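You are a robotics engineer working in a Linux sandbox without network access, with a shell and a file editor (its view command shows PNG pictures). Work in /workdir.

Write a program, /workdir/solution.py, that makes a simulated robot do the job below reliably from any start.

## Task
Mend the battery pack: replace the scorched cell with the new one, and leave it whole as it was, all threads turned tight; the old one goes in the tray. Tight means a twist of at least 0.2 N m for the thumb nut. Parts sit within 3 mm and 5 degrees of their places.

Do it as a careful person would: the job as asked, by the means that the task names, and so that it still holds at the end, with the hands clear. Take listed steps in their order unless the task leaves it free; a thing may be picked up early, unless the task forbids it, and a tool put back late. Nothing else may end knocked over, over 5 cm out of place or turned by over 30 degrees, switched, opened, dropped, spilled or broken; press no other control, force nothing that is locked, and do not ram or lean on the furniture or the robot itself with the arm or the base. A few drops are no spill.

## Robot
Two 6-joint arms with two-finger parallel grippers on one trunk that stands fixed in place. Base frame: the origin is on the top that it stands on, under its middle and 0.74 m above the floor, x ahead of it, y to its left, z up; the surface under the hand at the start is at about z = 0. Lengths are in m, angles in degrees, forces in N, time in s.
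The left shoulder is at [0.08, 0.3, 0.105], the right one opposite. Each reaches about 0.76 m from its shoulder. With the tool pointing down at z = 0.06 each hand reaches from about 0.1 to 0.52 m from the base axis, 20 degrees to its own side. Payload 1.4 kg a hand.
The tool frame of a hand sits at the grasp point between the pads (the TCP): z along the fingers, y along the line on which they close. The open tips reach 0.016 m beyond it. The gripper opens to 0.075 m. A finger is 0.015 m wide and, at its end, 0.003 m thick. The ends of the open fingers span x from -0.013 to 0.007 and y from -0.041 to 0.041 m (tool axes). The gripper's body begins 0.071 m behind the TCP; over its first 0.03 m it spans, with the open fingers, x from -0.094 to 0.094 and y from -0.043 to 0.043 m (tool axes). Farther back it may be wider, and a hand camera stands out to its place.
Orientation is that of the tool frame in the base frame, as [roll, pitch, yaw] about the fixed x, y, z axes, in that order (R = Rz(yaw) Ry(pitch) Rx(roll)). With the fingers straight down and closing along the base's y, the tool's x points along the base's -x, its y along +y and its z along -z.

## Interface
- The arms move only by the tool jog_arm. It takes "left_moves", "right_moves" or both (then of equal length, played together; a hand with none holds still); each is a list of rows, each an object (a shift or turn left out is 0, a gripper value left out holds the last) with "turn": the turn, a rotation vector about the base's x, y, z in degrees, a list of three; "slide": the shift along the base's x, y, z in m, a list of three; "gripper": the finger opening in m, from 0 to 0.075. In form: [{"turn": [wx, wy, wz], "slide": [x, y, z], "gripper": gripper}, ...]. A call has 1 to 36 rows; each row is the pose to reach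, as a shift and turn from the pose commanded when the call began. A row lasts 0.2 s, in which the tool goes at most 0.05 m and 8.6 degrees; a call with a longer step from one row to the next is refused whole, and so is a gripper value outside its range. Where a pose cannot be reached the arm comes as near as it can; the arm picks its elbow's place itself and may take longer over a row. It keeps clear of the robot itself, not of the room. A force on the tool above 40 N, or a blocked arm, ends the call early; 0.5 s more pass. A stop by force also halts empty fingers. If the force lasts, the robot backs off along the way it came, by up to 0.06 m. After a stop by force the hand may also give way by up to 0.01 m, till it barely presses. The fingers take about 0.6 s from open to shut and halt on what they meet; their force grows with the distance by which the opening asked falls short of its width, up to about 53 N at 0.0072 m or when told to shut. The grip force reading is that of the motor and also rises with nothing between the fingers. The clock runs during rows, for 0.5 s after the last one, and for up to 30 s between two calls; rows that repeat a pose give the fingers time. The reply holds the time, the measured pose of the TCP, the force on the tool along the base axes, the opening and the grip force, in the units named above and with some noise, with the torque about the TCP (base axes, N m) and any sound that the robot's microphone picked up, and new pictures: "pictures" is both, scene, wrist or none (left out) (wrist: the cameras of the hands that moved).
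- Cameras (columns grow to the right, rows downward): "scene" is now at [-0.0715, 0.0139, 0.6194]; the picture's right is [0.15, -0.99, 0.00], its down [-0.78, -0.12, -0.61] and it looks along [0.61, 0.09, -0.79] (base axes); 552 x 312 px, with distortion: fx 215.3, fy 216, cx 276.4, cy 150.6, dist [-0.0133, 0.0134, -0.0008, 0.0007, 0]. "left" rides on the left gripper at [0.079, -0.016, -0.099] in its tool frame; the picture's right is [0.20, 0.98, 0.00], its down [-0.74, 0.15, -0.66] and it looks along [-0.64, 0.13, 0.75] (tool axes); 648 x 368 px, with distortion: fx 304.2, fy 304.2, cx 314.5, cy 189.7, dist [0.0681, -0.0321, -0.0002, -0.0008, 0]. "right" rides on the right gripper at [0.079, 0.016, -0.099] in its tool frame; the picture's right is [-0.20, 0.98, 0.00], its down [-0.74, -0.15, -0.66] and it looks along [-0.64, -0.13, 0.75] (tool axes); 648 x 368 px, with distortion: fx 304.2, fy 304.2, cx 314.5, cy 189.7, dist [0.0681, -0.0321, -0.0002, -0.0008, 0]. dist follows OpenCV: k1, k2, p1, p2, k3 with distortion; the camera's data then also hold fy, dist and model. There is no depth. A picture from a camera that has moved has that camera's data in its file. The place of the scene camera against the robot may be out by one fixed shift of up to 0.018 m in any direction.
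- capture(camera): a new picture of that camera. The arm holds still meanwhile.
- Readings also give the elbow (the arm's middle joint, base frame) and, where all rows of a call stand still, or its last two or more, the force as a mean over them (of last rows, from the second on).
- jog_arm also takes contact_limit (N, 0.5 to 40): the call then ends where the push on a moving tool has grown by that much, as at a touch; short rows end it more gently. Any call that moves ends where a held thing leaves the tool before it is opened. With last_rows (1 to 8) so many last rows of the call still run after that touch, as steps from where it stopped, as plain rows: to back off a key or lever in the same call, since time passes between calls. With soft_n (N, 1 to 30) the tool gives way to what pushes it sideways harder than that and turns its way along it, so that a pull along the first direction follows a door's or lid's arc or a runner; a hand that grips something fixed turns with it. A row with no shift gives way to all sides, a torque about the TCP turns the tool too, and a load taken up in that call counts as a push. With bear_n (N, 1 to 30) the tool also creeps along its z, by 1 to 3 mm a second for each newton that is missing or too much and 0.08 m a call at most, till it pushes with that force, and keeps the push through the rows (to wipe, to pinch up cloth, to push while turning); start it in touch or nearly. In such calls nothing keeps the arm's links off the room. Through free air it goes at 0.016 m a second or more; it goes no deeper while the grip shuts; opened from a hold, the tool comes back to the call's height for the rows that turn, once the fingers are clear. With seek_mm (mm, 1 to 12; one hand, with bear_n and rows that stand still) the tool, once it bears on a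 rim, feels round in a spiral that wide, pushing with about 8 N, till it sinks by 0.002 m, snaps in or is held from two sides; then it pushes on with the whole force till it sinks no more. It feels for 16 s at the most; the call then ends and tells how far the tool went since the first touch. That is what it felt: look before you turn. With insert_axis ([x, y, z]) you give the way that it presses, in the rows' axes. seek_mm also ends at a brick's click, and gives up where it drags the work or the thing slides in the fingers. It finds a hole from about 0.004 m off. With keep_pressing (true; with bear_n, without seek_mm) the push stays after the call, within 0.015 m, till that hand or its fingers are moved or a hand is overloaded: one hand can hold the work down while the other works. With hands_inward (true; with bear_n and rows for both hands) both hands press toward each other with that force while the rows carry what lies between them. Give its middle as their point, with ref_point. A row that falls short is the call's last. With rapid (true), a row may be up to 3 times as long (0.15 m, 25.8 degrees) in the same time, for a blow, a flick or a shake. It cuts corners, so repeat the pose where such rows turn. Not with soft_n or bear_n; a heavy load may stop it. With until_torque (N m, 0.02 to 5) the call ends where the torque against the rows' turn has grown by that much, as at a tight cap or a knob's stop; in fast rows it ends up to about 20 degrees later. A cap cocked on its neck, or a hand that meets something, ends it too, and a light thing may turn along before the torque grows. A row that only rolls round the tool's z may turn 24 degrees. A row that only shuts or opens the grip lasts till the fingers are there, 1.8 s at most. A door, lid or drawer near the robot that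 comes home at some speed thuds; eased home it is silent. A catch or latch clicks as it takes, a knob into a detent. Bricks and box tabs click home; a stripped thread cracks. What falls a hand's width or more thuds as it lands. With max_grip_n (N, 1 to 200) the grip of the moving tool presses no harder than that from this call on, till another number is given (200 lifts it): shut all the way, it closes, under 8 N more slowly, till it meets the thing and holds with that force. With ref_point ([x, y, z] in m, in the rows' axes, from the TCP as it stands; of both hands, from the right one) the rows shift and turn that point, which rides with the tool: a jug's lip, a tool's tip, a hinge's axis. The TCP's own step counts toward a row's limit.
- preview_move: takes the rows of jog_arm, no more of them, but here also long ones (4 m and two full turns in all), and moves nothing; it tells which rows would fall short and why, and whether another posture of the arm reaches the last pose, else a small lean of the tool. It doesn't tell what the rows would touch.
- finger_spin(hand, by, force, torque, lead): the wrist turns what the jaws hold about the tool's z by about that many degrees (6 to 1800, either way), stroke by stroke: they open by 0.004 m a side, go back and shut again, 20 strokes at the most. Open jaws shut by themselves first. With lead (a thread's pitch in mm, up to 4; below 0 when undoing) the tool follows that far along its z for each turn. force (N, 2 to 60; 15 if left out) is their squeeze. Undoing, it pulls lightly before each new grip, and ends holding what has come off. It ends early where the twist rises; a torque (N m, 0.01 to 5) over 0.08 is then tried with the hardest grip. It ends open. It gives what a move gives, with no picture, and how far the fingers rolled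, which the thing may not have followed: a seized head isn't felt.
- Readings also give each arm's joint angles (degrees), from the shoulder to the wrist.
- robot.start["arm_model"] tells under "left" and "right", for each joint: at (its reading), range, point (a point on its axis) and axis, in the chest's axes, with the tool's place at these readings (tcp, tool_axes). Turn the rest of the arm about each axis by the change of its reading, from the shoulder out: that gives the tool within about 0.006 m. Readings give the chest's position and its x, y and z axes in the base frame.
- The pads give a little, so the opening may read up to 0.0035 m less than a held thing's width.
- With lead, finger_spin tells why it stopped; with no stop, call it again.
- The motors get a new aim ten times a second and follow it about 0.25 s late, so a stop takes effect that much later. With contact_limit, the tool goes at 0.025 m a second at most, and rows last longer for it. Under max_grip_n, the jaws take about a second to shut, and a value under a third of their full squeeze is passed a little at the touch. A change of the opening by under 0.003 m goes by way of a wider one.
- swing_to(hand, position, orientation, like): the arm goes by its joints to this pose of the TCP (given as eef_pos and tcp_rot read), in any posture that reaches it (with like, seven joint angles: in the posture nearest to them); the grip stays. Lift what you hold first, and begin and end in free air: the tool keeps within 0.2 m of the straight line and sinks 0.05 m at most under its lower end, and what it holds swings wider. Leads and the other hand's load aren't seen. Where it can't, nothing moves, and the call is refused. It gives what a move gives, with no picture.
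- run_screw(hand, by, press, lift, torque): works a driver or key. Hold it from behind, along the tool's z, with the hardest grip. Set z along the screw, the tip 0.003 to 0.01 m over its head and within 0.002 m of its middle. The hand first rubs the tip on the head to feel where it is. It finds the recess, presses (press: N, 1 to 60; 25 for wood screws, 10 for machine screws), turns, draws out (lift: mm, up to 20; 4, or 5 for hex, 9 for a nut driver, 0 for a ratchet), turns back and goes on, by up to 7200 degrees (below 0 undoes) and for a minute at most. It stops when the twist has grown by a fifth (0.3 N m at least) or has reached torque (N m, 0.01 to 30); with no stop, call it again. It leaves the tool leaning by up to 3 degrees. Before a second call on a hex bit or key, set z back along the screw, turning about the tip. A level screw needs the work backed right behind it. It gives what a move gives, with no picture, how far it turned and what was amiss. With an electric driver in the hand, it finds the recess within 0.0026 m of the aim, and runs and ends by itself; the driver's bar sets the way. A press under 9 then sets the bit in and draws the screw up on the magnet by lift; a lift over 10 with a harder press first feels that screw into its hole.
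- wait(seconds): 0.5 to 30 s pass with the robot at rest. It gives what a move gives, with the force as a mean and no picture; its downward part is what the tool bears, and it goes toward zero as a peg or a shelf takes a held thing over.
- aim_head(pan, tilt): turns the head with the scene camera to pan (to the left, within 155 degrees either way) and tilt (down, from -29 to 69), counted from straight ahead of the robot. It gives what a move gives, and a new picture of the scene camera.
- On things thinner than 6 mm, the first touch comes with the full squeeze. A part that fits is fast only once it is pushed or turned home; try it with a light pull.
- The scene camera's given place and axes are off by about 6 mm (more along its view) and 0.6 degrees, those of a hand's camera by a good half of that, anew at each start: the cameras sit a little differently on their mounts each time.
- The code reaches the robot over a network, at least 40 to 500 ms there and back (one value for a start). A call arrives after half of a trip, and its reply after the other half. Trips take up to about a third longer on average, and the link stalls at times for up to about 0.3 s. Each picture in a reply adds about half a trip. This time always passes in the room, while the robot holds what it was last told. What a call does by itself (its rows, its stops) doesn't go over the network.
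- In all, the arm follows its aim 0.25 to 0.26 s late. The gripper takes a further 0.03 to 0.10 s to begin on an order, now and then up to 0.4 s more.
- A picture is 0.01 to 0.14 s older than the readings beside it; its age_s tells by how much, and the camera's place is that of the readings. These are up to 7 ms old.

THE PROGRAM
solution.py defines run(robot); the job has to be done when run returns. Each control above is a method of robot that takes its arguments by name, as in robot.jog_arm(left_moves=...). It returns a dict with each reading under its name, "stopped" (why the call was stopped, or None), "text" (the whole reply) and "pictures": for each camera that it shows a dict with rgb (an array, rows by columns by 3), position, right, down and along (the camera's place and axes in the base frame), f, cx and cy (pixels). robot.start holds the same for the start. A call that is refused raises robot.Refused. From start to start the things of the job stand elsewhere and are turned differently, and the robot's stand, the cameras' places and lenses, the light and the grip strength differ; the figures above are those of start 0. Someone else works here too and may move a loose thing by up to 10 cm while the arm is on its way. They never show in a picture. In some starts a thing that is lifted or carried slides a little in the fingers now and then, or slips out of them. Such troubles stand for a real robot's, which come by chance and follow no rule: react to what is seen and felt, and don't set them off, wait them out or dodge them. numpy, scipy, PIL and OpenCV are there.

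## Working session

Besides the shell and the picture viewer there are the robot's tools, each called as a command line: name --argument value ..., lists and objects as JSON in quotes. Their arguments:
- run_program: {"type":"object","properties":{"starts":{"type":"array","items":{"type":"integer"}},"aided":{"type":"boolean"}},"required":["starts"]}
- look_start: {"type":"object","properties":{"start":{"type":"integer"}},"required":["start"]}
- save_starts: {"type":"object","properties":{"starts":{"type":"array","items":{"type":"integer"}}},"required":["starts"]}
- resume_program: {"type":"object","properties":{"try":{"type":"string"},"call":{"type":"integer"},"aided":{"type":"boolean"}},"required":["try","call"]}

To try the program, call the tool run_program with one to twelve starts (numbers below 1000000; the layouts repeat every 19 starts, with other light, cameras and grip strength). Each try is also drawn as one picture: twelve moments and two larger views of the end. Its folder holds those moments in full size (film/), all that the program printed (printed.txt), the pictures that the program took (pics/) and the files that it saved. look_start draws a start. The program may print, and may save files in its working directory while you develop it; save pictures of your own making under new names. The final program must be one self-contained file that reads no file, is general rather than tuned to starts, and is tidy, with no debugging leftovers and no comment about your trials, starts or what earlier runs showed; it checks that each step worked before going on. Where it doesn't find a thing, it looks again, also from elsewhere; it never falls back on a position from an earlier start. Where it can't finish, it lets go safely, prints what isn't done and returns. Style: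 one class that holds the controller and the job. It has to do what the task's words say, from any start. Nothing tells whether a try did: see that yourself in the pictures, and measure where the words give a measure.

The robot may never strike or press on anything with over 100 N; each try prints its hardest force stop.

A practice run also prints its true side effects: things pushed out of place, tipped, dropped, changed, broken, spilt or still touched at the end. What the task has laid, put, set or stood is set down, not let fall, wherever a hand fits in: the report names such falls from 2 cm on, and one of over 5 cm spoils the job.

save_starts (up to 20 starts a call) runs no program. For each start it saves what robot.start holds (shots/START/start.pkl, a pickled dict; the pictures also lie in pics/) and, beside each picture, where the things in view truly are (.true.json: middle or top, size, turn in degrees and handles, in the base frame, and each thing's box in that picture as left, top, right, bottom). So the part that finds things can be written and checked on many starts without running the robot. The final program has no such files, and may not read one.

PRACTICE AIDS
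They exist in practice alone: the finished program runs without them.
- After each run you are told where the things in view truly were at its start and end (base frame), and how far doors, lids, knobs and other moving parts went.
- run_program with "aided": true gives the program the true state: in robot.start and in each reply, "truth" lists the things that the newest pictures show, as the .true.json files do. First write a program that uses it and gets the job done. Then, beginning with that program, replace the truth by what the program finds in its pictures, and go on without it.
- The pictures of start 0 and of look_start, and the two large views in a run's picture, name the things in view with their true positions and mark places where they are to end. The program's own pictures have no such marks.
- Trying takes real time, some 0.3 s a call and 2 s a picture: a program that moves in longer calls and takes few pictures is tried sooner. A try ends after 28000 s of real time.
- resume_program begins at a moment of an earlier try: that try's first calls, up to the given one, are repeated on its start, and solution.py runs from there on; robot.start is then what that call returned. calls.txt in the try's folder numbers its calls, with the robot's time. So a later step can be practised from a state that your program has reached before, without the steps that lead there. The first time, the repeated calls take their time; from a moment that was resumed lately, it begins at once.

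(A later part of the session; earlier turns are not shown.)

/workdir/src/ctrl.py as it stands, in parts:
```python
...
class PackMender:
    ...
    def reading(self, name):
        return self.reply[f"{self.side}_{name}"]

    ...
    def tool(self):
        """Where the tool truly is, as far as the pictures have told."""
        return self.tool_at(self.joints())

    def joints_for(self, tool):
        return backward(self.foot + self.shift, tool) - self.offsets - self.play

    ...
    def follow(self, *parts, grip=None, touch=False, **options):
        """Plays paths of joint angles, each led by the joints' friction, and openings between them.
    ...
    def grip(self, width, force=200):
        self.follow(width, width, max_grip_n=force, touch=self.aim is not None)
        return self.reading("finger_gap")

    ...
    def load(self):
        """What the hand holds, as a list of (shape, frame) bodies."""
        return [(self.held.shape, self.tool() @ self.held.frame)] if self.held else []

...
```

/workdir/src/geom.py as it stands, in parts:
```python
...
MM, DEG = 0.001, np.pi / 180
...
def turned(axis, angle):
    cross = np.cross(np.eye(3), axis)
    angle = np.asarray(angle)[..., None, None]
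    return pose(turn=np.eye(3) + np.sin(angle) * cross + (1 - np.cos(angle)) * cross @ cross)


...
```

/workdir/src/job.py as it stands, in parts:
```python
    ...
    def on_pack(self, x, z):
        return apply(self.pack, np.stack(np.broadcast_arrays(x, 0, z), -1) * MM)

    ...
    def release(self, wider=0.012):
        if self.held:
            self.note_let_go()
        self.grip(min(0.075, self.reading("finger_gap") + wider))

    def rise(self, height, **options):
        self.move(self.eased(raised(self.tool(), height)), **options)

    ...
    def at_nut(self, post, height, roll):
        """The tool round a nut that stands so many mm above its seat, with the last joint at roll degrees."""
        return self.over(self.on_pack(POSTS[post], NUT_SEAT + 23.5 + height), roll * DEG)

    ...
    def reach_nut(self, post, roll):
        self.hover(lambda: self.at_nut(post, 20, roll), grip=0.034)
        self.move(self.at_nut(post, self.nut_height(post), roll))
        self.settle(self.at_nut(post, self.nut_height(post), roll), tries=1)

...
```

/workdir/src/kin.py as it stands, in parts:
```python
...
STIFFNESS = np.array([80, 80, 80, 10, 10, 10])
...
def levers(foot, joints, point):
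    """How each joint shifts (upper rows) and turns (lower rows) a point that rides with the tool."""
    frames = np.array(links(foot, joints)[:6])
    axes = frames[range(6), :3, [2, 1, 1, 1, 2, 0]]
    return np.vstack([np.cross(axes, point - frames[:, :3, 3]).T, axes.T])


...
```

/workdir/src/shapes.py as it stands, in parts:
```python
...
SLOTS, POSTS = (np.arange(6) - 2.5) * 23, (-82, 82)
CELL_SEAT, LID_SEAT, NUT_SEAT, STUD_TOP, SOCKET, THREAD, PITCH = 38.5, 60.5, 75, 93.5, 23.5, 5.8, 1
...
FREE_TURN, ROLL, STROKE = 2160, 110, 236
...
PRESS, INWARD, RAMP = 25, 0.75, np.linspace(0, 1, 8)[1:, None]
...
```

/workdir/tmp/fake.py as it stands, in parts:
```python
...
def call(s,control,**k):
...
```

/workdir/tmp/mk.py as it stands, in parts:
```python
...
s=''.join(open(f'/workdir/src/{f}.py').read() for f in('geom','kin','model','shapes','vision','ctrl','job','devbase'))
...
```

```bash
cd /workdir; sed -n 278,456p src/job.py
```

```text
        self.hover(lambda: self.eased(raised(self.seat(name) @ chosen, 0.04)), grip=2 * bounds(shape)[0, 3] + 0.014)
        self.move(raised(self.seat(name) @ chosen, 0.004))
        self.watch_pack()
        self.settle(self.seat(name) @ chosen)
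        self.hold(name, shape, self.seat(name))

    def insert(self, turn):
        """Feels the held part, turned so, down into its seat, trying the likeliest spots first, and lets it go."""
        goal = self.seat(self.held.name) @ turn @ inverse(self.held.frame)
        mouth = self.berth(self.held.name)[2] * MM
        spots = np.stack(combine(*[np.arange(-4, 4.1, 0.25) * MM] * 2), -1)
        chance = np.exp(-np.linalg.norm(spots, axis=1) / MM)
        for _ in range(16):
            aim = shifted(*spots[chance.argmax()]) @ goal
            self.move(raised(aim, mouth + 4 * MM), pace=0.008)
            self.settle(raised(aim, mouth + 4 * MM), 0.5 * MM)
            self.move(raised(aim, mouth - 8 * MM), pace=0.003, touch=True)
            reached = difference(self.tool(), goal)[:3]
            if reached[2] < mouth - 4 * MM:
                break
            chance *= 1 - 0.95 * np.exp(-(np.linalg.norm(spots - reached[:2], axis=1) / (1.1 * MM)) ** 4)
        else:
            self.move(raised(aim, mouth + 8 * MM))
            raise RuntimeError(f"the {self.held.name} doesn't go in")
        goal = shifted(*reached[:2]) @ goal
        for sway in (0, 2, 4):
            self.move(raised(goal, -5 * MM), pace=0.004, touch=True)
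            if difference(self.tool(), goal)[2] < 3 * MM:
                self.move(raised(self.tool(), -MM), touch=True)
                return self.release()
            angle = np.arange(1, 17) * np.pi / 4
            ring = shifted(np.cos(angle) * (sway + 2) * MM, np.sin(angle) * (sway + 2) * MM) @ raised(self.tool(), -4 * MM)
            self.follow(self.joints_for(ring), touch=True)
        self.move(raised(goal, mouth + 8 * MM), pace=0.005)
        raise RuntimeError(f"the {self.held.name} doesn't go home")

    # ------------------------------------------------------------ the whole pack

    def carry_plan(self, place):
        """The pack's way to a place, the best grasp for it, and the least room along it."""
        step = difference(place, self.pack)
        way = np.array([nudged(self.pack, step * share) for share in np.linspace(0, 1, 9)])
        apart = self.room(way, skin(BASE), ["pack"])
        lean, yaw, along = combine(np.arange(-20, 31, 10), [0, 180], np.arange(-30, 31, 10))
        grasps = grasp(LID_SEAT + 5, lean, yaw, along)
        tools = way[::2, None] @ grasps
        score = self.rate(tools.reshape(-1, 4, 4), ["pack"], 0.035).reshape(5, -1).min(0)
        roll = np.nan_to_num(self.joints_for(tools)[..., 5])
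        score[np.ptp(roll, axis=0) > np.pi] = -1
        best = (score.clip(None, 0.02) - 1e-4 * abs(lean) - 1.5e-4 * abs(along)).argmax()
        return grasps[best], min(score[best], apart.min() - min(apart[0], apart[-1], 0.02) + 0.012)

    def carry_pack(self, place):
        """Carries the closed pack, just clear of the bench, to a place."""
        chosen, room = self.carry_plan(place)
        if room < 0.003:
            raise RuntimeError("there is no way to carry the pack")
        self.hover(lambda: self.eased(raised(self.pack @ chosen, 0.04)), grip=0.042)
        self.move(self.pack @ chosen, pace=0.008)
        self.settle(self.pack @ chosen, MM, 1)
        if abs(self.grip(0) - 0.026) > 0.004:
            raise RuntimeError("the fingers missed the pack")
        chosen = inverse(self.pack) @ self.tool()
        try:
            self.rise(0.014, pace=0.004)
            self.settle(raised(self.pack @ chosen, 0.009), 2 * MM, 1)
            self.move(raised(place @ chosen, 0.009), pace=0.01)
            self.move(raised(place @ chosen, -0.007), pace=0.003, touch=True)
        finally:
            frame = self.tool() @ inverse(chosen)
            self.pack = flat(*frame[:2, 3], heading(frame))
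            self.unsettle(0.005, 3)
        self.release()
        self.rise(0.035)
        if not self.watch_pack():
            self.seek_pack()

    def work_room(self, places):
        """For each place of the pack, the hand's room while it turns the nuts, and the pack's to slide round them."""
        passing = ["pack", "new cell"]
        score = np.full(len(places), np.inf)
        for x, turn in zip(*combine(POSTS, [-14, -28])):
            swung = places @ shifted(x * MM) @ turned(Z, turn * DEG) @ shifted(-x * MM)
            score = np.minimum(score, self.room(swung, skin(BASE), passing) + 0.012)
        for x, roll in zip(*combine(POSTS, [0, -110, 110, -55, 55])):
            left = score > 0
            nuts = (places[left] @ shifted(x * MM, 0, (NUT_SEAT + 24) * MM))[:, :3, 3]
            score[left] = np.minimum(score[left], self.rate(self.over(nuts, roll * DEG), passing, 0.028))
        return score

    def bring_pack_near(self, enough=0.017):
        """Draws the pack to where the wrist can turn both nuts, unless it has enough room there."""
        if self.work_room(self.pack[None])[0] > enough:
            return
        x, y, turn = combine(*[np.arange(-0.2, 0.21, 0.02)] * 2, np.arange(-60, 61, 15) * DEG)
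        places = flat(x + self.pack[0, 3], y + self.pack[1, 3], turn + heading(self.pack))
        ends = scatter(places, np.array([[-0.1, 0, 0], [0.1, 0, 0]]))
        score = np.minimum(self.work_room(places), self.room(places, skin(BASE), ["pack"])).clip(None, 0.03)
        score[~on_bench(ends[..., 0], ends[..., 1]).all(1)] = -1
        order = np.argsort(0.1 * np.hypot(x, y) + 0.008 * abs(turn) - score)
        for place in places[order[score[order] > 0.012]][:150]:
            if self.carry_plan(place)[1] > 0.008:
                return self.carry_pack(place)
        raise RuntimeError("there is no place where the hand could turn the nuts")

    def put_pack_back(self):
        if np.linalg.norm(difference(self.home, self.pack) * [1, 1, 0, 0, 0, 0.1]) > 0.012:
            self.carry_pack(self.home)

    # ------------------------------------------------------------ the cells

    def stand_up(self, name):
        """Gets a cell to stand on the bench with its frame upright; an inverted one is laid down on the way."""
        for _ in range(4):
            up = self.things[name].frame[2, 2]
            if up > 0.7:
                return
            if up > -0.7:
                self.fetch(name, grasp(8, [-52, 52]), grasp(0, np.arange(52, 129, 19)))
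            else:
                self.fetch(name, grasp(-8, [-128, 128]), grasp(-18, np.arange(130, 241, 10)))
                self.change_ends(name)
            self.set_down(self.bench_place(UPRIGHT))
            self.rise(0.04)
            self.locate(name)
        raise RuntimeError(f"the {name} doesn't stay standing")

    def change_ends(self, name):
        """Lays the held cell down and, with the fingers close about it, swings over to its other end."""
        side = np.sign(self.tool()[2, 0])
        grasps = grasp(np.linspace(-8, 8, 13), side * np.linspace(128, 52, 13))
        self.set_down(self.bench_place(turned(Y, side * np.pi / 2), grasps[6:7], grasps[12:]), wider=0.01)
        cell = self.things[name]
        self.follow(self.joints_for(raised(cell.frame, MM) @ grasps))
        self.refine(name)
        self.settle(cell.frame @ grasps[-1], MM)
        self.hold(name, cell.shape, cell.frame)

    def beside_pack(self, tool):
        """The tool shifted out of the row, to the side where it has more room."""
        tools = pose(np.outer([-0.045, 0.045], self.pack[:3, 1])) @ tool
        return tools[self.rate(tools, ["pack"], 0).argmax()]

    def tray_place(self, tool):
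        """The best place for a cell in the tray, if the hand gets there in this grasp."""
        x, y, yaw = combine(np.linspace(-0.04, 0.04, 5), np.linspace(-0.026, 0.026, 5), np.arange(0, 360, 15) * DEG)
        places = self.things["tray"].frame @ flat(x, y, yaw, 36.5 * MM)
        score = self.rate(places @ tool, rise=0.045).clip(None, 0.015) - 0.05 * np.hypot(x, y)
        return places[score.argmax()] if score.max() > 0.003 else None

    def in_tray(self, name):
        place = apply(inverse(self.things["tray"].frame), self.things[name].frame[:3, 3])
        return (np.abs(place[:2]) < TRAY[0, 2:4] - 0.01).all()

    def discard_old_cell(self):
        name = "old cell"
        if name in self.things and self.in_tray(name):
            return
        if name in self.fitted:
            self.take(name, SCORCHED, TOP_GRASPS)
            self.rise(0.032, pace=0.005)
            self.move(self.beside_pack(self.tool()), pace=0.008)
        else:
            self.stand_up(name)
            self.fetch(name, TOP_GRASPS[:1], grasp(18, np.arange(-50, 61, 10)))
        for _ in range(5):
            place = self.tray_place(inverse(self.held.frame))
            if place is None:
                fitting = [tool for tool in grasp(18, np.arange(20, 61, 10)) if self.tray_place(tool) is not None]
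                if not fitting:
                    raise RuntimeError("the tray is out of reach")
                self.park(fitting[1:2] or fitting)
                self.fetch(name, np.array(fitting[1:2] or fitting), TOP_GRASPS[:1])
                continue
            self.travel(raised(place, 0.045) @ inverse(self.held.frame))
            if self.locate("tray"):
                self.set_down(place, 0.045)
                return self.rise(0.04)
        raise RuntimeError("the tray doesn't stay where it is seen")
```

```bash
cd /workdir; cat src/devbase.py; cat src/model.py src/kin.py; cat src/shapes.py
```

```text
import pickle, time, os, sys
np.set_printoptions(precision=2, suppress=True, linewidth=200)
def show(d): return np.r_[d[:3]*1000,np.degrees(d[3:])].round(1)
class Dev(PackMender):
    def __init__(s, robot):
        s.log=[]; s.views=[]; s.n=0; s.t0=time.time(); s.true=robot.start.get('truth',[])
        super().__init__(robot)
    def call(s, control, **k):
        r=super().call(control, **k); s.n+=1
        extra=[l for l in r['text'].split('\n') if l and not l.startswith(('left_','right_','chest','head','time_s','taken')) and 'joints allow' not in l and 'truth' not in l[:10]]
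        if extra or r['stopped']: print('   !!',s.n,r['stopped'],[e[:160] for e in extra])
        s.log.append((s.n,control,k,{a:b for a,b in r.items() if a not in('pictures','text')}))
        if control=='capture': s.truth()
        return r
    def tag(s): return '#%d t=%.0f r=%.0f'%(s.n,s.reply['time_s'],time.time()-s.t0)
    def st(s,tag=''):
        t=s.tool(); print(s.tag(),tag,'tool',(t[:3,3]*1000).round(1),'F',s.reading('contact_force'),s.reading('ft_torque'),'gap',s.reading('finger_gap'),s.reading('grasp_force'))
    def move(s,g,*a,**k):
        try: super().move(g,*a,**k)
        finally: print(s.tag(),'touch' if k.get('touch') else 'move',(g[:3,3]*1000).round(1),'miss',show(difference(g,s.tool())),'F',s.reading('contact_force'))
    def travel(s,g,**k):
        r=super().travel(g,**k); print(s.tag(),'travel to',(g[:3,3]*1000).round(),np.degrees(s.joints()).round(),'room %.0f'%(s.last_room*1000),'miss',show(difference(g,s.tool()))); return r
    def grip(s,*a,**k):
        r=super().grip(*a,**k); s.st('grip %.3f'%a[0]); return r
    def look(s,*a,**k):
        v=super().look(*a,**k); p=s.reply['pictures'][s.side]
        s.views.append(dict(n=s.n,pic={**p,'rgb':cv2.imencode('.png',p['rgb'])[1]},seen=np.packbits(v.seen),frame=v.frame.copy(),mount=s.mount.copy(),pack=s.pack,joints=s.joints(),gap=s.reading('finger_gap'),side=s.side,truth=s.reply.get('truth'),offsets=s.offsets.copy(),shift=s.shift.copy(),play=s.play.copy(),fitted=dict(s.fitted),things=pickle.loads(pickle.dumps(s.things)),held=pickle.loads(pickle.dumps(s.held))))
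        return v
    def truth(s):
        now=[(t['name'].split()[-1] if t['name']!='scorched cell' else 'old',*[int(round(c*1000)) for c in t['centre']],int(t['yaw']),int(t['tilt'])) for t in s.reply.get('truth',[]) if 'centre' in t]
        known=s.__dict__.setdefault('known',[])
        near=lambda a,b: a[0]==b[0] and max(abs(a[i]-b[i]) for i in(1,2,3,5))<2 and (abs(a[4]-b[4])<3 or a[0] in('cell','old'))
        new=[t for t in now if not any(near(t,k) for k in known)]; known[:]=[k for k in known if not any(k[0]==t[0] and abs(k[1]-t[1])+abs(k[2]-t[2])<12 for t in new)]+new
        if new: print('    truth',' '.join('%s(%d,%d,%d y%d t%d)'%t for t in new))
    def state(s): return {k:v for k,v in s.__dict__.items() if k not in('robot','reply','log','views','t0','marks')}
    def mark(s,name):
        s.__dict__.setdefault('marks',{})[name]=pickle.dumps(s.state()); print(s.tag(),'MARK',name)
    def save(s): s.mark('end'); pickle.dump(dict(log=s.log,views=s.views,marks=s.marks),open('log.pkl','wb'))
    def attempt(s,step,*a):
        s.mark(' '.join([step.__name__]+list(map(str,a)))); return super().attempt(step,*a)
    def register(s,v,f):
        d=show(difference(f.frame,s.pack)); super().register(v,f)
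        print(s.tag(),'pack %.2f'%f.support,f.count,d,'off',np.degrees(s.offsets[1:]).round(1),'at',(s.pack[:2,3]*1000).round(1),np.degrees(heading(s.pack)).round(1))
    def fit_pack(s,*a,**k):
        f=super().fit_pack(*a,**k)
        if f.support<=0.66: print(s.tag(),'pack poor %.2f'%f.support,f.count,show(difference(f.frame,s.pack)))
        return f
    def inspect(s,v):
        b=s.held.frame; f=super().inspect(v); print(s.tag(),'in hand',s.held.name,'%.2f'%f.support,f.count,show(difference(s.held.frame,b)),(s.held.frame[:3,3]*1000).round(1)); return f
    def refine(s,name):
        b=s.things[name].frame; f=super().refine(name); print(s.tag(),'refine',name,'%.2f'%f.support,f.count,show(difference(f.frame,b))); return f
    def nut(s,tag):
        s.call('capture',camera=s.side); T=s.reply.get('truth',[])
        n=[t for t in T if 'nut' in t['name']]; b=[t for t in T if 'base' in t['name'] or 'board' in t['name']]
        if b: s.byaw=b[0]['yaw']
        if n:
            n=min(n,key=lambda t:np.linalg.norm(np.array(t['centre'])-s.tool()[:3,3]))
            print('>>',tag,'nut z %.1f rel %.0f'%(n['centre'][2]*1000,(n['yaw']-s.byaw+180)%360-180),'base %.0f'%s.byaw,'undone',np.round(s.undone))
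    def wrench(s,post,force,first):
        r=super().wrench(post,force,first); print('>> wrench',post,force,first,'gone %.0f'%r[0],r[1])
        if s.true: s.nuts('')
        return r
    def watch_pack(s,*a):
        if sys._getframe(1).f_code.co_name=='wrench': t=s.tool(); print('   >',s.tag(),'z %.1f'%(t[2,3]*1000),'F',s.reading('contact_force'),'T',s.reading('ft_torque'),'gap',s.reading('finger_gap'),'across %.0f'%np.degrees(np.arcsin(abs(t[:3,1]@s.pack[:3,1]))))
        return super().watch_pack(*a)
    def nuts(s,tag):
        T={}
        for cam in ('scene',s.side):
            for t in s.robot.capture(camera=cam).get('truth',[]):
                if 'nut' in t['name']: T[int(np.argmin([np.linalg.norm(s.on_pack(x,83)-t['centre']) for x in POSTS]))]=t
                if 'base' in t['name'] or 'board' in t['name'] and 'b' not in T: T['b']=t
            s.n+=1
        if 'b' in T: b=T['b']; print('>>   ',tag,'rel',['%.0f'%((T[k]['yaw']-b['yaw']+180)%360-180) if k in T else '?' for k in(0,1)],'pack',np.round(np.array(b['centre'])*1000),'yaw %.1f tilt %.1f'%(b['yaw'],b['tilt']))
    def came_off(s,post):
        r=super().came_off(post); print(s.tag(),'came_off',r,'lift %.1f lying %.2f hanging %.2f'%s.last_off,'undone',np.round(s.undone)); return r
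    def sight(s,v,name,span=0.025):
        b=s.things[name].frame; r=super().sight(v,name,span); f=s.last_fit; print(s.tag(),'sight',name,'WIDE'*(not span),r,'%.2f'%f.support,f.count,show(difference(f.frame,b)),'at',(f.frame[:3,3]*1000).round(1)); return r
    def survey(s):
        super().survey(); print(s.tag(),'survey',' '.join('%s %.2f (%d,%d y%d)'%(k,t.score,*t.frame[:2,3]*1000,heading(t.frame)/DEG) for k,t in s.surveyed.items()))
    def scorched_slot(s,v):
        r=super().scorched_slot(v); print('    slot',r,s.last_colours); return r


# ---------------------------------------------------------------- what the parts look like

TABLE, BLACK, METAL, GREEN, TEAL, ORANGE, RED, BROWN, WOOD, SLEEVE, PAPER, MIRROR = range(12)
# Per paint: log brightness, log red/green and log blue/green, all against the grey bench.
PAINT = np.array([[0, 0, 0], [-1.1, 0, 0], [0, 0, 0], [-0.75, -0.8, -0.5], [-0.6, -0.95, -0.05],
                  [-0.35, 0.7, -0.75], [-0.5, 1.15, -0.1], [-1.0, 0.3, -0.35], [0, 0.25, -0.5],
                  [-0.7, -0.6, -0.1], [0.3, 0.04, -0.05], [-0.2, 0, 0]])
LEEWAY = np.array([[0.5, 0.15, 0.15], [0.55, 0.2, 0.2], [0.6, 0.15, 0.15], [0.6, 0.3, 0.25],
                   [0.6, 0.4, 0.2], [0.6, 0.25, 0.35], [0.6, 0.35, 0.25], [0.5, 0.25, 0.25],
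                   [0.5, 0.15, 0.25], [0.6, 0.7, 0.3], [0.25, 0.1, 0.1], [0.8, 0.15, 0.15]])
HUES = np.array([1, 1.5, 1.5])


def block(x, y, length, width, foot, top, paint):
    return [x * MM, y * MM, length * MM / 2, width * MM / 2, foot * MM, top * MM, paint, 0]


def rod(x, y, diameter, foot, top, paint):
    return [x * MM, y * MM, diameter * MM / 2, diameter * MM / 2, foot * MM, top * MM, paint, 1]


# ---------------------------------------------------------------- the arm's geometry

SHOULDER, UPPER_ARM, FOREARM, WRIST = 0.02, 0.264, np.array([0.245, 0, 0.06]), 0.0706
HAND = np.array([0.044, 0, 0.1697])
LIMITS = np.radians([[-145, -85, 8, -85.5, -85, -114], [145, 115, 170, 85.5, 85, 114]])
FRICTION = np.radians([0.28, 0.5, 0.65, 0.38, 0.15, 0.3])
PLAY = np.radians([0.5, 0.25, 0.25, 0.3, 0.35, 0.45])
STIFFNESS = np.array([80, 80, 80, 10, 10, 10])


def links(foot, joints):
    """The frames of the six links and of the tool."""
    frames = [pose(foot)]
    for place, axis, angle in zip(
            (0 * X, SHOULDER * X, UPPER_ARM * Z, FOREARM, WRIST * X, 0 * X), (Z, Y, Y, Y, Z, X),
            np.moveaxis(joints - [0, 0, np.pi / 2, 0, 0, 0], -1, 0)):
        frames.append(frames[-1] @ pose(place) @ turned(axis, angle))
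    return frames[1:] + [frames[-1] @ turned(Y, np.pi / 2) @ pose(HAND)]


def forward(foot, joints):
    return links(foot, joints)[-1]


def levers(foot, joints, point):
    """How each joint shifts (upper rows) and turns (lower rows) a point that rides with the tool."""
    frames = np.array(links(foot, joints)[:6])
    axes = frames[range(6), :3, [2, 1, 1, 1, 2, 0]]
    return np.vstack([np.cross(axes, point - frames[:, :3, 3]).T, axes.T])


def backward(foot, tool):
    """The joint angles for tool frames; NaN beyond the arm's length."""
    x, y, z = np.moveaxis(tool[..., :3, 3] - tool[..., :3, :3] @ HAND - foot, -1, 0)
    turn = np.arctan2(y, x)
    rest = turned(Z, -turn) @ tool @ turned(Y, -np.pi / 2)
    pitch = np.arctan2(-rest[..., 2, 0], rest[..., 0, 0])
    out, up = np.hypot(x, y) - SHOULDER - WRIST * np.cos(pitch), z + WRIST * np.sin(pitch)
    lower = np.linalg.norm(FOREARM)
    cosine = (out ** 2 + up ** 2 - UPPER_ARM ** 2 - lower ** 2) / (2 * UPPER_ARM * lower)
    bend = np.arccos(np.where(abs(cosine) < 1, cosine, np.nan))
    shoulder = np.arctan2(out, up) - np.arctan2(lower * np.sin(bend), UPPER_ARM + lower * np.cos(bend))
    elbow = bend + np.arctan2(FOREARM[2], FOREARM[0])
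    return np.stack([turn, shoulder, elbow, pitch - shoulder - elbow + np.pi / 2,
                     np.arcsin(rest[..., 1, 0].clip(-1, 1)),
                     np.arctan2(-rest[..., 1, 2], rest[..., 1, 1])], -1)


def slack(joints):
    """How far the joints are from their nearest end, in degrees."""
    return np.nan_to_num(np.minimum(joints - LIMITS[0], LIMITS[1] - joints).min(-1) / DEG, nan=-99)


def downward(yaw, lean=0.0):
    """A tool frame, fingers down, whose camera looks along yaw; lean swings the fingers that way."""
    return turned(Z, yaw) @ turned(Y, np.pi - np.asarray(lean))


def grasp(height, lean=0.0, yaw=0.0, along=0.0):
    """Tool frames in a thing's frame, the pads' ends at this height; mm and degrees."""
    lean, yaw = np.radians(lean), np.radians(yaw)
    return (shifted(np.asarray(along) * MM, 0, np.asarray(height) * MM) @ downward(yaw, lean)
            @ shifted(-4.5 * MM * np.abs(np.sin(lean)), 0, -13 * MM))


def lifted(shape, x, z):
    return np.array(shape) + np.array([x, 0, 0, 0, z, z, 0, 0]) * MM


def upended(shape):
    return shape[:, [0, 1, 2, 3, 5, 4, 6, 7]] * [1, 1, 1, 1, -1, -1, 1, 1]


def for_slot(cell, slot):
    """The cells stand in series: every other one has its red end down."""
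    return upended(cell) if slot % 2 else cell


def bounds(shape):
    """One block that holds the whole shape."""
    low, high = (shape[:, :2] - shape[:, 2:4]).min(0), (shape[:, :2] + shape[:, 2:4]).max(0)
    return np.array([[*(low + high) / 2, *(high - low) / 2, shape[:, 4].min(), shape[:, 5].max(), 0, 0]])


def distance(shape, points):
    """How far points lie outside a shape; negative inside."""
    nearest = np.inf
    for x, y, a, b, foot, top, _, is_round in shape:
        u, v, w = np.abs(points[..., 0] - x), np.abs(points[..., 1] - y), points[..., 2]
        gaps = ([np.hypot(u, v) - a] if is_round else [u - a, v - b]) + [np.maximum(foot - w, w - top)]
        gaps = np.array(gaps)
        nearest = np.minimum(nearest, np.linalg.norm(gaps.clip(0), axis=0) + gaps.max(0).clip(None, 0))
    return nearest


def skin(shape):
    """Points spread over the block that holds a shape."""
    x, y, a, b, foot, top = bounds(shape)[0, :6]
    spans = [np.linspace(low, high, int((high - low) / 0.03) + 2)
             for low, high in ((x - a, x + a), (y - b, y + b), (foot, top))]
    return np.stack(combine(*spans), -1)


def resting(shape, tilt):
    """The frame of a shape that rests on the bench at the origin, tilted so."""
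    return raised(tilt, -apply(tilt, skin(shape))[:, 2].min())


def on_bench(x, y):
    """Whether places lie on the bench in front of the arms."""
    return (x > 0.09) & (np.abs(y) < 0.28 + 0.3 * x)


def scatter(frames, points):
    """The points as each of many frames holds them."""
    return points @ np.swapaxes(frames[..., :3, :3], -1, -2) + frames[..., None, :3, 3]


# The pack's frame: origin on the bench under its middle, x from the red end on. Sizes in mm.
SLOTS, POSTS = (np.arange(6) - 2.5) * 23, (-82, 82)
CELL_SEAT, LID_SEAT, NUT_SEAT, STUD_TOP, SOCKET, THREAD, PITCH = 38.5, 60.5, 75, 93.5, 23.5, 5.8, 1
BASE = np.array([block(0, 0, 195.4, 51.8, 0, 6, BLACK), block(0, 0, 143, 24.7, 6, 29.5, BLACK),
                 block(-94, 0, 4, 44, 6, 6.2, RED)] + [rod(x, 0, 12.8, 6, 60.3, METAL) for x in POSTS]
                + [rod(x, 0, 5.8, 60.3, 93.5, METAL) for x in POSTS])
LID = lifted([block(0, 0, 179, 26.7, 60.5, 73, ORANGE), block(0, 0, 181.3, 26.7, 73, 75, GREEN),
              block(0, 3, 43.8, 16.5, 75, 87.6, BLACK), block(-54.1, 2.5, 12.7, 12.7, 75, 83.6, RED),
              block(54.1, 2.5, 12.7, 12.7, 75, 83.6, BLACK)]
             + [rod(x, 2.5, 5, 83.6, 85, METAL) for x in (-54.1, 54.1)]
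             + [block(x, -9, 33, 5, 75, 75.2, METAL) for x in (-23, 23)]
             + [block(x, y, 6, 4, 75, 76, BLACK) for x in (-34.7, 34.7) for y in (-0.9, 7.1)], 0, -LID_SEAT)
NUT = np.array([rod(0, 0, 25.2, 4.7, 14.2, METAL), rod(0, 0, 12, 0, 4.7, METAL),
                rod(0, 0, 25.2, 14.2, 14.3, MIRROR), rod(0, 0, 6.8, 14.3, 14.4, BLACK)])
CELL = np.array([rod(0, 0, 18, -32.5, 21.5, TEAL), rod(0, 0, 18, 21.5, 32.5, RED),
                 rod(0, 0, 14, -32.6, -32.5, MIRROR), rod(0, 0, 8, 32.5, 33, MIRROR)])
SCORCHED = np.array([rod(0, 0, 18, -32.5, 32.5, BROWN)])
TRAY = np.array([block(0, 0, 130, 100, 0, 4, RED)] + [block(x, 0, 3, 100, 4, 35, RED) for x in (-63.5, 63.5)]
                + [block(0, y, 130, 3, 4, 35, RED) for y in (-48.5, 48.5)])
HOLDER = np.array([block(0, 0, 224, 56, 0, 4, WOOD), block(0, 0, 216, 32, 4, 24, WOOD)])
LEAFLET = np.array([block(0, 148, 420, 297, -4, 0, PAPER)] + [block(*print_, 0, 0.1, BLACK) for print_ in (
    (-28, 70, 112, 44), (122, 67, 132, 34), (-149, 184, 80, 14), (-48, 210, 54, 22))]
                   + [block(55, 212, 74, 14, 0, 0.1, ORANGE)])
LEANING = turned(X, 63 * DEG)
WALL = np.array([block(0, 185, 1600, 100, 0, 900, BLACK)])
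STAND = np.array([rod(0, 0, 60, 0, 620, BLACK), block(0, 0, 100, 100, 0, 10, BLACK)]
                 + [rod(60, y, 100, 0, 300, BLACK) for y in (-300, 300)]
                 + [block(60, y, 70, 200, 0, 8, BLACK) for y in (-300, 300)])
IDLE_HAND = np.array([block(-43, 0, 104, 130, -230, 16, BLACK), block(60, 0, 104, 80, -140, -85, BLACK)])

UPRIGHT, FLIP = np.eye(4), turned(Y, np.pi)
CELL_RESTS = [raised(UPRIGHT, 32.5 * MM), raised(FLIP, 32.5 * MM), raised(turned(Y, np.pi / 2), 9 * MM)]
ALL_ROUND = turned(Z, np.arange(0, 360, 15) * DEG)

TOP_GRASPS = grasp(21.5, 0, np.array([0, 180]))
LID_GRASPS = grasp(5, 0, np.array([0, 180]), np.array([20, -20]))

# Turning a nut, in degrees: its whole thread, the wrist's roll to each side, and the turn of one full stroke.
FREE_TURN, ROLL, STROKE = 2160, 110, 236
EASE = np.cumsum([1, 2] + [3] * 7 + [2, 1]) / 27
HUMP = np.minimum(1, np.minimum(4 * EASE, 6 * (1 - EASE)))
PRESS, INWARD, RAMP = 25, 0.75, np.linspace(0, 1, 8)[1:, None]

# Per kind of loose thing: the paint to seek it by, and the ways it can rest.
KINDS = {"tray": (RED, [UPRIGHT]), "pack": (GREEN, [UPRIGHT]), "holder": (WOOD, [UPRIGHT]),
         "new": (TEAL, CELL_RESTS), "old": (BROWN, CELL_RESTS[::2]), "lid": (GREEN, [UPRIGHT]),
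         "nut": (METAL, [UPRIGHT])}

# A finger's outline in the tool's frame, y counted outward from its pad, and the hand's bulk.
FINGER = np.array([[-39.6, 1.35, -23.7], [-6.1, -0.55, 13], [7.6, 0.2, 16], [6.25, 2.6, 15.8],
                   [6.35, 7.45, -11.85], [6.6, 24, -51.8]]) * MM
FINGER_ROOT = np.array([[-85, 4, -70], [-85, 26, -70], [7, 4, -63], [7, 26, -63]]) * MM
CARRIAGE = np.array([[x, y, z] for x in (10, -40) for y in (-24, 38) for z in (-64, -70)]) * MM
HULL = np.array(
    [[x, y * half, z] for z, back, front, half, count in (
        (16, -6, 7, 22, 2), (0, -18, 7, 24, 3), (-16, -33, 7, 28, 3), (-34, -50, 7, 36, 4),
        (-52, -70, 7, 45, 5), (-71, -94, 10, 47, 5), (-85, 95, 95, 40, 1), (-104, -90, 112, 45, 7),
        (-135, -85, 85, 40, 5), (-170, -85, -5, 40, 2), (-205, -85, -5, 40, 2))
     for x in np.linspace(back, front, count) for y in (-1, 0, 1)]) * MM
```

```bash
cd /workdir; grep -v "stops so far" runs/027_start16/log.txt | grep -E ">>|   >|!!|Trying" | cut -c1-230 | head -70
```

```text
>> variant 0.75 25
   > #15 t=58 r=91 z 99.5 F [1.1, 0.7, 4.5] T [-0.15, 0.28, 0.09] gap 0.0235 across 41
   > #17 t=62 r=97 z 99.7 F [-0.2, -0.6, 3.7] T [-0.14, 0.26, 0.14] gap 0.0235 across 60
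   > #19 t=65 r=104 z 99.8 F [1.6, 2.2, 4.7] T [0.0, 0.12, 0.1] gap 0.0235 across 80
>> wrench 0 0 20 gone 50 True
>>     rel ['-42', '0'] pack [ 280. -232.   47.] yaw -103.0 tilt 0.0
   > #32 t=91 r=138 z 95.7 F [-0.3, 0.9, 19.8] T [-0.35, 0.05, 0.16] gap 0.0242 across 71
>> wrench 0 25 60 gone 44 True
>>     rel ['-85', '0'] pack [ 275. -228.   47.] yaw -106.0 tilt 0.0
   > #46 t=118 r=183 z 94.3 F [-0.6, 0.0, 21.8] T [-0.42, 0.13, 0.13] gap 0.0231 across 27
>> wrench 0 25 20 gone 12 True
>>     rel ['-93', '0'] pack [ 272. -226.   47.] yaw -107.0 tilt 0.0
>> variant 0.75 25
   > #59 t=143 r=219 z 97.6 F [0.7, 0.8, 0.0] T [-0.04, 0.02, 0.06] gap 0.0235 across 58
>> wrench 1 0 20 gone 1 True
>>     rel ['-94', '0'] pack [ 272. -227.   47.] yaw -108.0 tilt 0.0
Trying again: the hand was stopped at a nut (stopped in row 3 (right hand): the force on the tool passed its limit at 40 N (the readings are from after the stop); the commanded pose is now the measured one)
Trying again: the hand was stopped at a nut (stopped in row 8 (right hand): the force on the tool passed its limit at 40 N (the readings are from after the stop); the commanded pose is now the measured one)
Trying again: the hand was stopped at a nut (stopped in row 8 (right hand): the force on the tool passed its limit at 40 N (the readings are from after the stop); the commanded pose is now the measured one)
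   > #97 t=211 r=321 z 96.0 F [2.9, 0.4, 19.6] T [0.11, 0.43, 0.2] gap 0.0231 across 82
>> wrench 1 25 60 gone 46 True
>>     rel ['-93', '-37'] pack [ 280. -234.   47.] yaw -109.0 tilt 0.0
```

```bash
cd /workdir; cat > tmp/a40.py <<'E'
import pickle,numpy as np,sys
np.set_printoptions(precision=1,suppress=True,linewidth=200)
L=pickle.load(open('runs/027_start16/log.pkl','rb'))['log']
for n,c,k,r in L:
    if 60<=n<=98 and c=='jog_arm':
        m=k['right_moves']
        print(n,len(m),'last',np.array(m[-1]['slide'])*1000,np.array(m[-1]['turn']),'pos',np.array(r['right_eef_pos'])*1000,'F',r['right_contact_force'],r['right_ft_torque'],'q',np.array(r['right_joint angles'])[[0,1,3,4,5,6]],'gap',r['right_finger_gap'],'STOP' if r['stopped'] else '', 't',r['time_s'])
E
python3 tmp/a40.py; grep -n "stops so far" runs/027_start16/log.txt | head -3 | cut -c1-400; grep -i "hardest" runs/027_start16/*.txt | head
```

```text
61 6 last [ 0.4 -1.1  0.8] [-0.8 -0.2 20. ] pos [ 244.7 -307.3  101.2] F [-0.7, -0.6, 0.0] [-0.02, -0.13, -0.07] q [  10.4  -25.7  129.8   74.    89.7 -109.1] gap 0.0235  t 148.5
62 2 last [0. 0. 0.] [0. 0. 0.] pos [ 244.9 -307.7  101.3] F [0.3, 0.4, -1.0] [-0.01, -0.05, -0.07] q [  10.2  -25.7  129.8   74.    89.6 -109.5] gap 0.0344  t 149.9
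63 4 last [-0.4  0.1 17.8] [ 0.1  0.5 -0.6] pos [ 246.8 -307.5  122. ] F [-0.6, 0.0, -1.0] [-0.03, 0.02, -0.06] q [  10.2  -25.1  124.8   78.3   89.6 -109.3] gap 0.0344  t 151.6
66 9 last [-0.9  0.4  1.1] [ 0.1 -0.5  0.7] pos [ 244.  -307.3  123.1] F [0.5, -0.9, 1.8] [-0.01, 0.04, 0.02] q [  10.4  -26.5  125.4   78.4   89.6 -109.8] gap 0.0344  t 155.3
68 4 last [  0.3   0.2 -20.3] [-0.5  0.3  0.5] pos [ 245.7 -307.6  101.9] F [0.4, -0.6, 1.7] [0.02, 0.01, -0.03] q [  10.6  -25.9  129.9   73.8   90.1 -110.3] gap 0.0344  t 158.7
69 3 last [-1.4  0.5  0.9] [ 0.1 -0.1 -0.2] pos [ 244.5 -307.1  103.5] F [0.3, -1.6, -0.7] [0.02, 0.0, 0.07] q [  10.8  -26.5  129.9   74.2   90.  -110.1] gap 0.0344  t 160.1
70 2 last [0. 0. 0.] [0. 0. 0.] pos [ 244.5 -306.9  103.5] F [1.3, -0.6, 0.1] [-0.01, 0.01, 0.0] q [  10.7  -26.5  129.9   74.2   89.9 -110.1] gap 0.0234  t 161.6
71 9 last [-41.3   1.8 -31.2] [ 0.9 12.4 -0.2] pos [ 239.9 -307.4   98.4] F [-0.5, 2.6, 26.1] [0.12, 0.12, -0.04] q [  11.   -25.9  130.6   74.5   90.1 -109.7] gap 0.0234  t 164.2
72 14 last [28.7  6.5  2.1] [ -6.1  -4.5 -59.6] pos [ 245.  -307.9  102.2] F [-1.7, -0.7, 0.1] [0.24, -0.19, -0.05] q [  11.7  -24.8  129.3   73.6   90.8 -103.8] gap 0.0236 STOP t 165.7
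73 2 last [0. 0. 0.] [0. 0. 0.] pos [ 243.7 -307.8  101.7] F [-0.4, 0.8, 0.6] [-0.04, -0.06, -0.05] q [  11.5  -24.7  129.3   74.    90.6 -104.2] gap 0.0334  t 167.1
74 5 last [ 0.2  0.  40. ] [-0.  0. -0.] pos [ 242.4 -307.9  137.9] F [1.2, -0.6, 0.7] [-0.07, 0.02, 0.05] q [  11.6  -23.8  120.5   82.8   90.6 -104.4] gap 0.0334  t 168.9
75 3 last [  2.4   2.1 -14.8] [ 1.2 -1.7  4.7] pos [ 243.7 -305.8  124.6] F [0.6, 1.1, 0.6] [-0.05, 0.02, -0.04] q [  10.8  -26.2  124.8   79.    89.5 -109.1] gap 0.0334  t 170.6
77 4 last [  2.3  -3.1 -22. ] [-0.5  0.   0. ] pos [ 244.7 -306.5  103.7] F [2.4, -0.7, 0.7] [0.02, 0.06, 0.05] q [  10.6  -26.   129.5   74.3   89.7 -109.8] gap 0.0334  t 174.4
78 3 last [ 1.3 -2.4 -1.1] [-0.2 -0.2 -0.5] pos [ 246.4 -307.7  103.5] F [-0.2, -0.5, 2.9] [0.09, 0.08, -0.04] q [  10.2  -26.   129.6   73.9   89.7 -109.9] gap 0.0334  t 175.8
79 2 last [0. 0. 0.] [0. 0. 0.] pos [ 247.1 -307.4  103.6] F [1.0, 0.7, 1.1] [-0.05, 0.16, -0.06] q [  10.2  -26.   129.6   73.7   89.8 -109.9] gap 0.0237  t 177.3
80 9 last [-42.    0.5 -31.6] [ 0.7 12.6 -0.3] pos [ 247.8 -309.3  102.8] F [-0.6, -0.6, 2.8] [0.11, -0.03, 0.0] q [   9.6  -25.9  129.7   73.6   89.7 -110.7] gap 0.0237 STOP t 179.6
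81 2 last [0. 0. 0.] [0. 0. 0.] pos [ 246.3 -309.5  102.2] F [-0.1, 0.2, 1.9] [-0.08, -0.06, -0.02] q [   9.6  -25.9  129.8   73.8   89.8 -110.7] gap 0.0338  t 181.0
82 5 last [ 0.3  0.  40. ] [-0.  0.  0.] pos [ 243.4 -309.6  137. ] F [0.4, -0.7, -0.1] [-0.04, 0.0, 0.05] q [   9.7  -24.6  121.    82.8   89.7 -110.7] gap 0.0338  t 182.9
83 3 last [  2.5   2.6 -14. ] [ 0.4 -1.7 -0.1] pos [ 245.4 -307.8  123.6] F [-0.9, -0.8, 1.1] [0.0, 0.04, 0.06] q [  10.   -26.3  125.2   78.3   89.5 -110.4] gap 0.0338  t 184.6
85 4 last [  3.6  -1.2 -20.9] [-0.6  0.4 -0.6] pos [ 249.7 -308.2  103.6] F [2.9, 0.7, 2.3] [0.09, 0.07, 0.05] q [   9.9  -24.8  128.9   73.8   89.7 -109.9] gap 0.0338  t 188.0
86 3 last [-0.7 -0.8 -0.9] [-0.2 -0.2  0.1] pos [ 250.8 -308.2  103.4] F [0.6, -0.9, 2.7] [0.1, 0.07, -0.01] q [  10.1  -25.4  129.4   73.1   90.  -109.9] gap 0.0338  t 189.5
87 2 last [0. 0. 0.] [0. 0. 0.] pos [ 250.9 -309.   103.4] F [0.1, 0.5, 1.6] [-0.06, 0.15, -0.02] q [   9.9  -25.4  129.3   73.1   90.  -110. ] gap 0.0236  t 190.9
88 9 last [-42.4   2.4 -31.5] [ 0.9 12.7 -0.1] pos [ 249.7 -309.   100.9] F [-0.9, 1.9, 2.9] [-0.23, 0.09, 0.03] q [  10.4  -24.4  129.3   73.3   90.6 -109.5] gap 0.0232 STOP t 193.4
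89 2 last [0. 0. 0.] [0. 0. 0.] pos [ 251.  -308.7  102.7] F [1.1, -0.3, 1.4] [-0.02, -0.07, 0.03] q [  10.6  -24.8  129.2   73.1   90.7 -109.4] gap 0.0333  t 195.0
90 5 last [ 0.3  0.1 40. ] [0. 0. 0.] pos [ 247.5 -309.2  137.6] F [0.6, -1.5, -0.7] [-0.01, 0.02, 0.03] q [  10.6  -23.6  120.5   82.3   90.7 -109.4] gap 0.0333  t 196.9
91 3 last [  1.    1.5 -14.6] [ 1.3 -1.5 -0.2] pos [ 248.9 -307.   123.7] F [1.3, -0.1, 0.5] [-0.04, -0.03, 0.04] q [  10.5  -25.   124.5   78.1   89.8 -109.3] gap 0.0333  t 198.5
93 4 last [  3.2  -3.9 -21. ] [-0.2  0.1 -0.7] pos [ 249.8 -312.1   99.4] F [-1.6, -1.2, -1.2] [-0.04, -0.02, 0.03] q [   8.5  -24.6  129.7   72.9   89.6 -110.5] gap 0.0333  t 201.9
94 3 last [2.3 1.2 3.3] [-0.2 -0.4 -0. ] pos [ 253.  -309.6  103.1] F [1.3, 0.0, -0.3] [-0.02, -0.04, -0.02] q [   9.4  -24.1  128.6   73.1   89.9 -109.4] gap 0.0333  t 203.4
95 2 last [0. 0. 0.] [0. 0. 0.] pos [ 252.9 -310.   103.6] F [1.4, 0.7, 0.7] [-0.11, 0.1, -0.04] q [   9.3  -24.3  128.6   73.3   89.9 -109.4] gap 0.0236  t 204.8
96 9 last [-41.1   1.8 -31.9] [ 1.1 12.   0.2] pos [ 248.8 -310.9   99.8] F [1.2, 0.1, 19.0] [0.0, 0.08, -0.09] q [   9.1  -24.   129.1   73.7   89.7 -110.2] gap 0.0236  t 207.5
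97 14 last [29.1  5.3  1.9] [ -6.   -4.5 -59.6] pos [ 251.6 -311.4   97.8] F [2.9, 0.4, 19.6] [0.11, 0.43, 0.2] q [  8.1 -13.7 122.9  69.5  91.2 -53.3] gap 0.0231  t 211.1
80:   !! 72 stopped in row 3 (right hand): the force on the tool passed its limit at 40 N (the readings are from after the stop); the commanded pose is now the measured one ['stops so far: 1, the hardest at 40 N', 'stopped in row 3 (right hand): the force on the tool passed its limit at 40 N (the readings are from after the stop); the commanded pose is now the measured one']
82:   !! 73 None ['stops so far: 1, the hardest at 40 N']
84:   !! 74 None ['stops so far: 1, the hardest at 40 N']
runs/027_start16/log.txt:   !! 72 stopped in row 3 (right hand): the force on the tool passed its limit at 40 N (the readings are from after the stop); the commanded pose is now the measured one ['stops so far: 1, the hardest at 40 N', 'stopped in row 3 (right hand): the force on the tool passed its limit at 40 N (the readings are from after the stop); the commanded pose is now the measured one']
runs/027_start16/log.txt:   !! 73 None ['stops so far: 1, the hardest at 40 N']
runs/027_start16/log.txt:   !! 74 None ['stops so far: 1, the hardest at 40 N']
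runs/027_start16/log.txt:   !! 75 None ['stops so far: 1, the hardest at 40 N']
runs/027_start16/log.txt:   !! 77 None ['stops so far: 1, the hardest at 40 N']
runs/027_start16/log.txt:   !! 78 None ['stops so far: 1, the hardest at 40 N']
runs/027_start16/log.txt:   !! 79 None ['stops so far: 1, the hardest at 40 N']
runs/027_start16/log.txt:   !! 80 stopped in row 8 (right hand): the force on the tool passed its limit at 40 N (the readings are from after the stop); the commanded pose is now the measured one ['stops so far: 2, the hardest at 40 N', 'stopped in row 8 (right hand): the force on the tool passed its limit at 40 N (the readings are from after the stop); the commanded pose is now the measured one']
runs/027_start16/log.txt:   !! 81 None ['stops so far: 2, the hardest at 40 N']
runs/027_start16/log.txt:   !! 82 None ['stops so far: 2, the hardest at 40 N']
```

```bash
cd /workdir; cat > tmp/e16.py <<'E'
def job(s):
    global FRICTION
    F0=FRICTION.copy(); post=1
    def setup():
        s.reach_nut(post,-ROLL)
        joints=s.joints_for(s.at_nut(post,0.5,-ROLL)@turned(Z,np.arange(0,226,5)*DEG))
        spot=s.on_pack(INWARD*POSTS[post],NUT_SEAT)
        unit=-np.array([levers(s.foot+s.shift,a+s.offsets,spot)[2] for a in joints])/STIFFNESS
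        s.grip(0); return joints,unit
    def rd(tag,ok): print('>>',tag,ok,'z %.1f'%(s.tool()[2,3]*1000),s.reading('contact_force'),s.reading('ft_torque'),(s.reply['stopped'] or '')[:20],np.round(np.degrees(s.joints()),1))
    joints,unit=setup()
    FRICTION=F0*0
    for f in range(5,45,3):
        ok=s.follow(joints[0]+np.linspace(f-3,f,3)[1:,None]*unit[0],touch=True); rd('step %d'%f,ok)
        if not ok: break
    if ok: s.follow(joints[0]+np.linspace(f,0,8)[1:,None]*unit[0],touch=True)
    FRICTION=F0; s.release(0.011); s.rise(0.02)
    for f,n,lead in ((25,7,0),(25,7,1),(30,7,0),(30,20,0),(25,20,1),(30,20,1)):
        joints,unit=setup(); FRICTION=F0*lead
        ok=s.follow(joints[0]+np.linspace(0,f,n+1)[1:,None]*unit[0],touch=True); rd('ramp %s'%((f,n,lead),),ok)
        if ok:
            s.call('wait',seconds=1); rd('  wait',ok)
            ok=s.follow((joints+f*unit)[1:4],touch=True); rd('  turn',ok)
        if ok: s.follow(joints[3]+np.linspace(f,0,8)[1:,None]*unit[3],touch=True)
        FRICTION=F0; s.release(0.011); s.rise(0.02)
E
python3 tmp/mk.py tmp/e16.py runs/027_start16 near
```

```text
resume at call 9
```

resume_program --try "027_start16" --call 9 --aided true

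```text
start 16: the program ran to its end; ended at 201 s after 79 calls; force stops 3, the hardest at 40 N; side effects: none; picture: runs/028_start16/film.png
truly, at the start (base frame, m): pack base middle [0.293, -0.233, 0.047], turned -94.0 degrees; cell middle [0.297, -0.176, 0.038], turned -94.0 degrees; cell middle [0.295, -0.199, 0.038], turned -94.0 degrees; cell middle [0.294, -0.222, 0.038], turned -94.0 degrees; cell middle [0.427, -0.178, 0.033], turned 152.0 degrees; cell middle [0.291, -0.268, 0.038], turned -94.0 degrees; cell middle [0.289, -0.291, 0.038], turned -94.0 degrees; cell spacer middle [0.293, -0.233, 0.067], turned -94.0 degrees; contact board middle [0.293, -0.233, 0.081], turned -94.0 degrees; thumb nut middle [0.299, -0.151, 0.083], turned -94.0 degrees; thumb nut middle [0.288, -0.315, 0.083], turned -94.0 degrees; scorched cell middle [0.292, -0.245, 0.038], turned -94.0 degrees; pack scrap top [0.339, 0.057, 0.004], turned -45.0 degrees; tray middle [0.339, 0.057, 0.018], turned -45.0 degrees; cell holder middle [0.205, 0.007, 0.012], turned -45.0 degrees; leaflet middle [0.703, -0.17, 0.133], turned -53.0 degrees
truly, at the end (base frame, m): pack base middle [0.293, -0.237, 0.047], turned -98.0 degrees; cell middle [0.301, -0.18, 0.038], turned -98.0 degrees; cell middle [0.298, -0.202, 0.038], turned -98.0 degrees; cell middle [0.294, -0.225, 0.038], turned -98.0 degrees; cell middle [0.427, -0.178, 0.033], turned 152.0 degrees; cell middle [0.288, -0.271, 0.038], turned -98.0 degrees; cell middle [0.285, -0.293, 0.038], turned -98.0 degrees; cell spacer middle [0.293, -0.237, 0.067], turned -98.0 degrees; contact board middle [0.293, -0.237, 0.081], turned -98.0 degrees; thumb nut middle [0.304, -0.155, 0.083], turned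 -98.0 degrees; thumb nut middle [0.281, -0.318, 0.083], turned -148.0 degrees; scorched cell middle [0.291, -0.248, 0.038], turned -98.0 degrees; pack scrap top [0.339, 0.057, 0.004], turned -45.0 degrees; tray middle [0.339, 0.057, 0.018], turned -45.0 degrees; cell holder middle [0.205, 0.007, 0.012], turned -45.0 degrees; leaflet middle [0.703, -0.17, 0.133], turned -53.0 degrees
```

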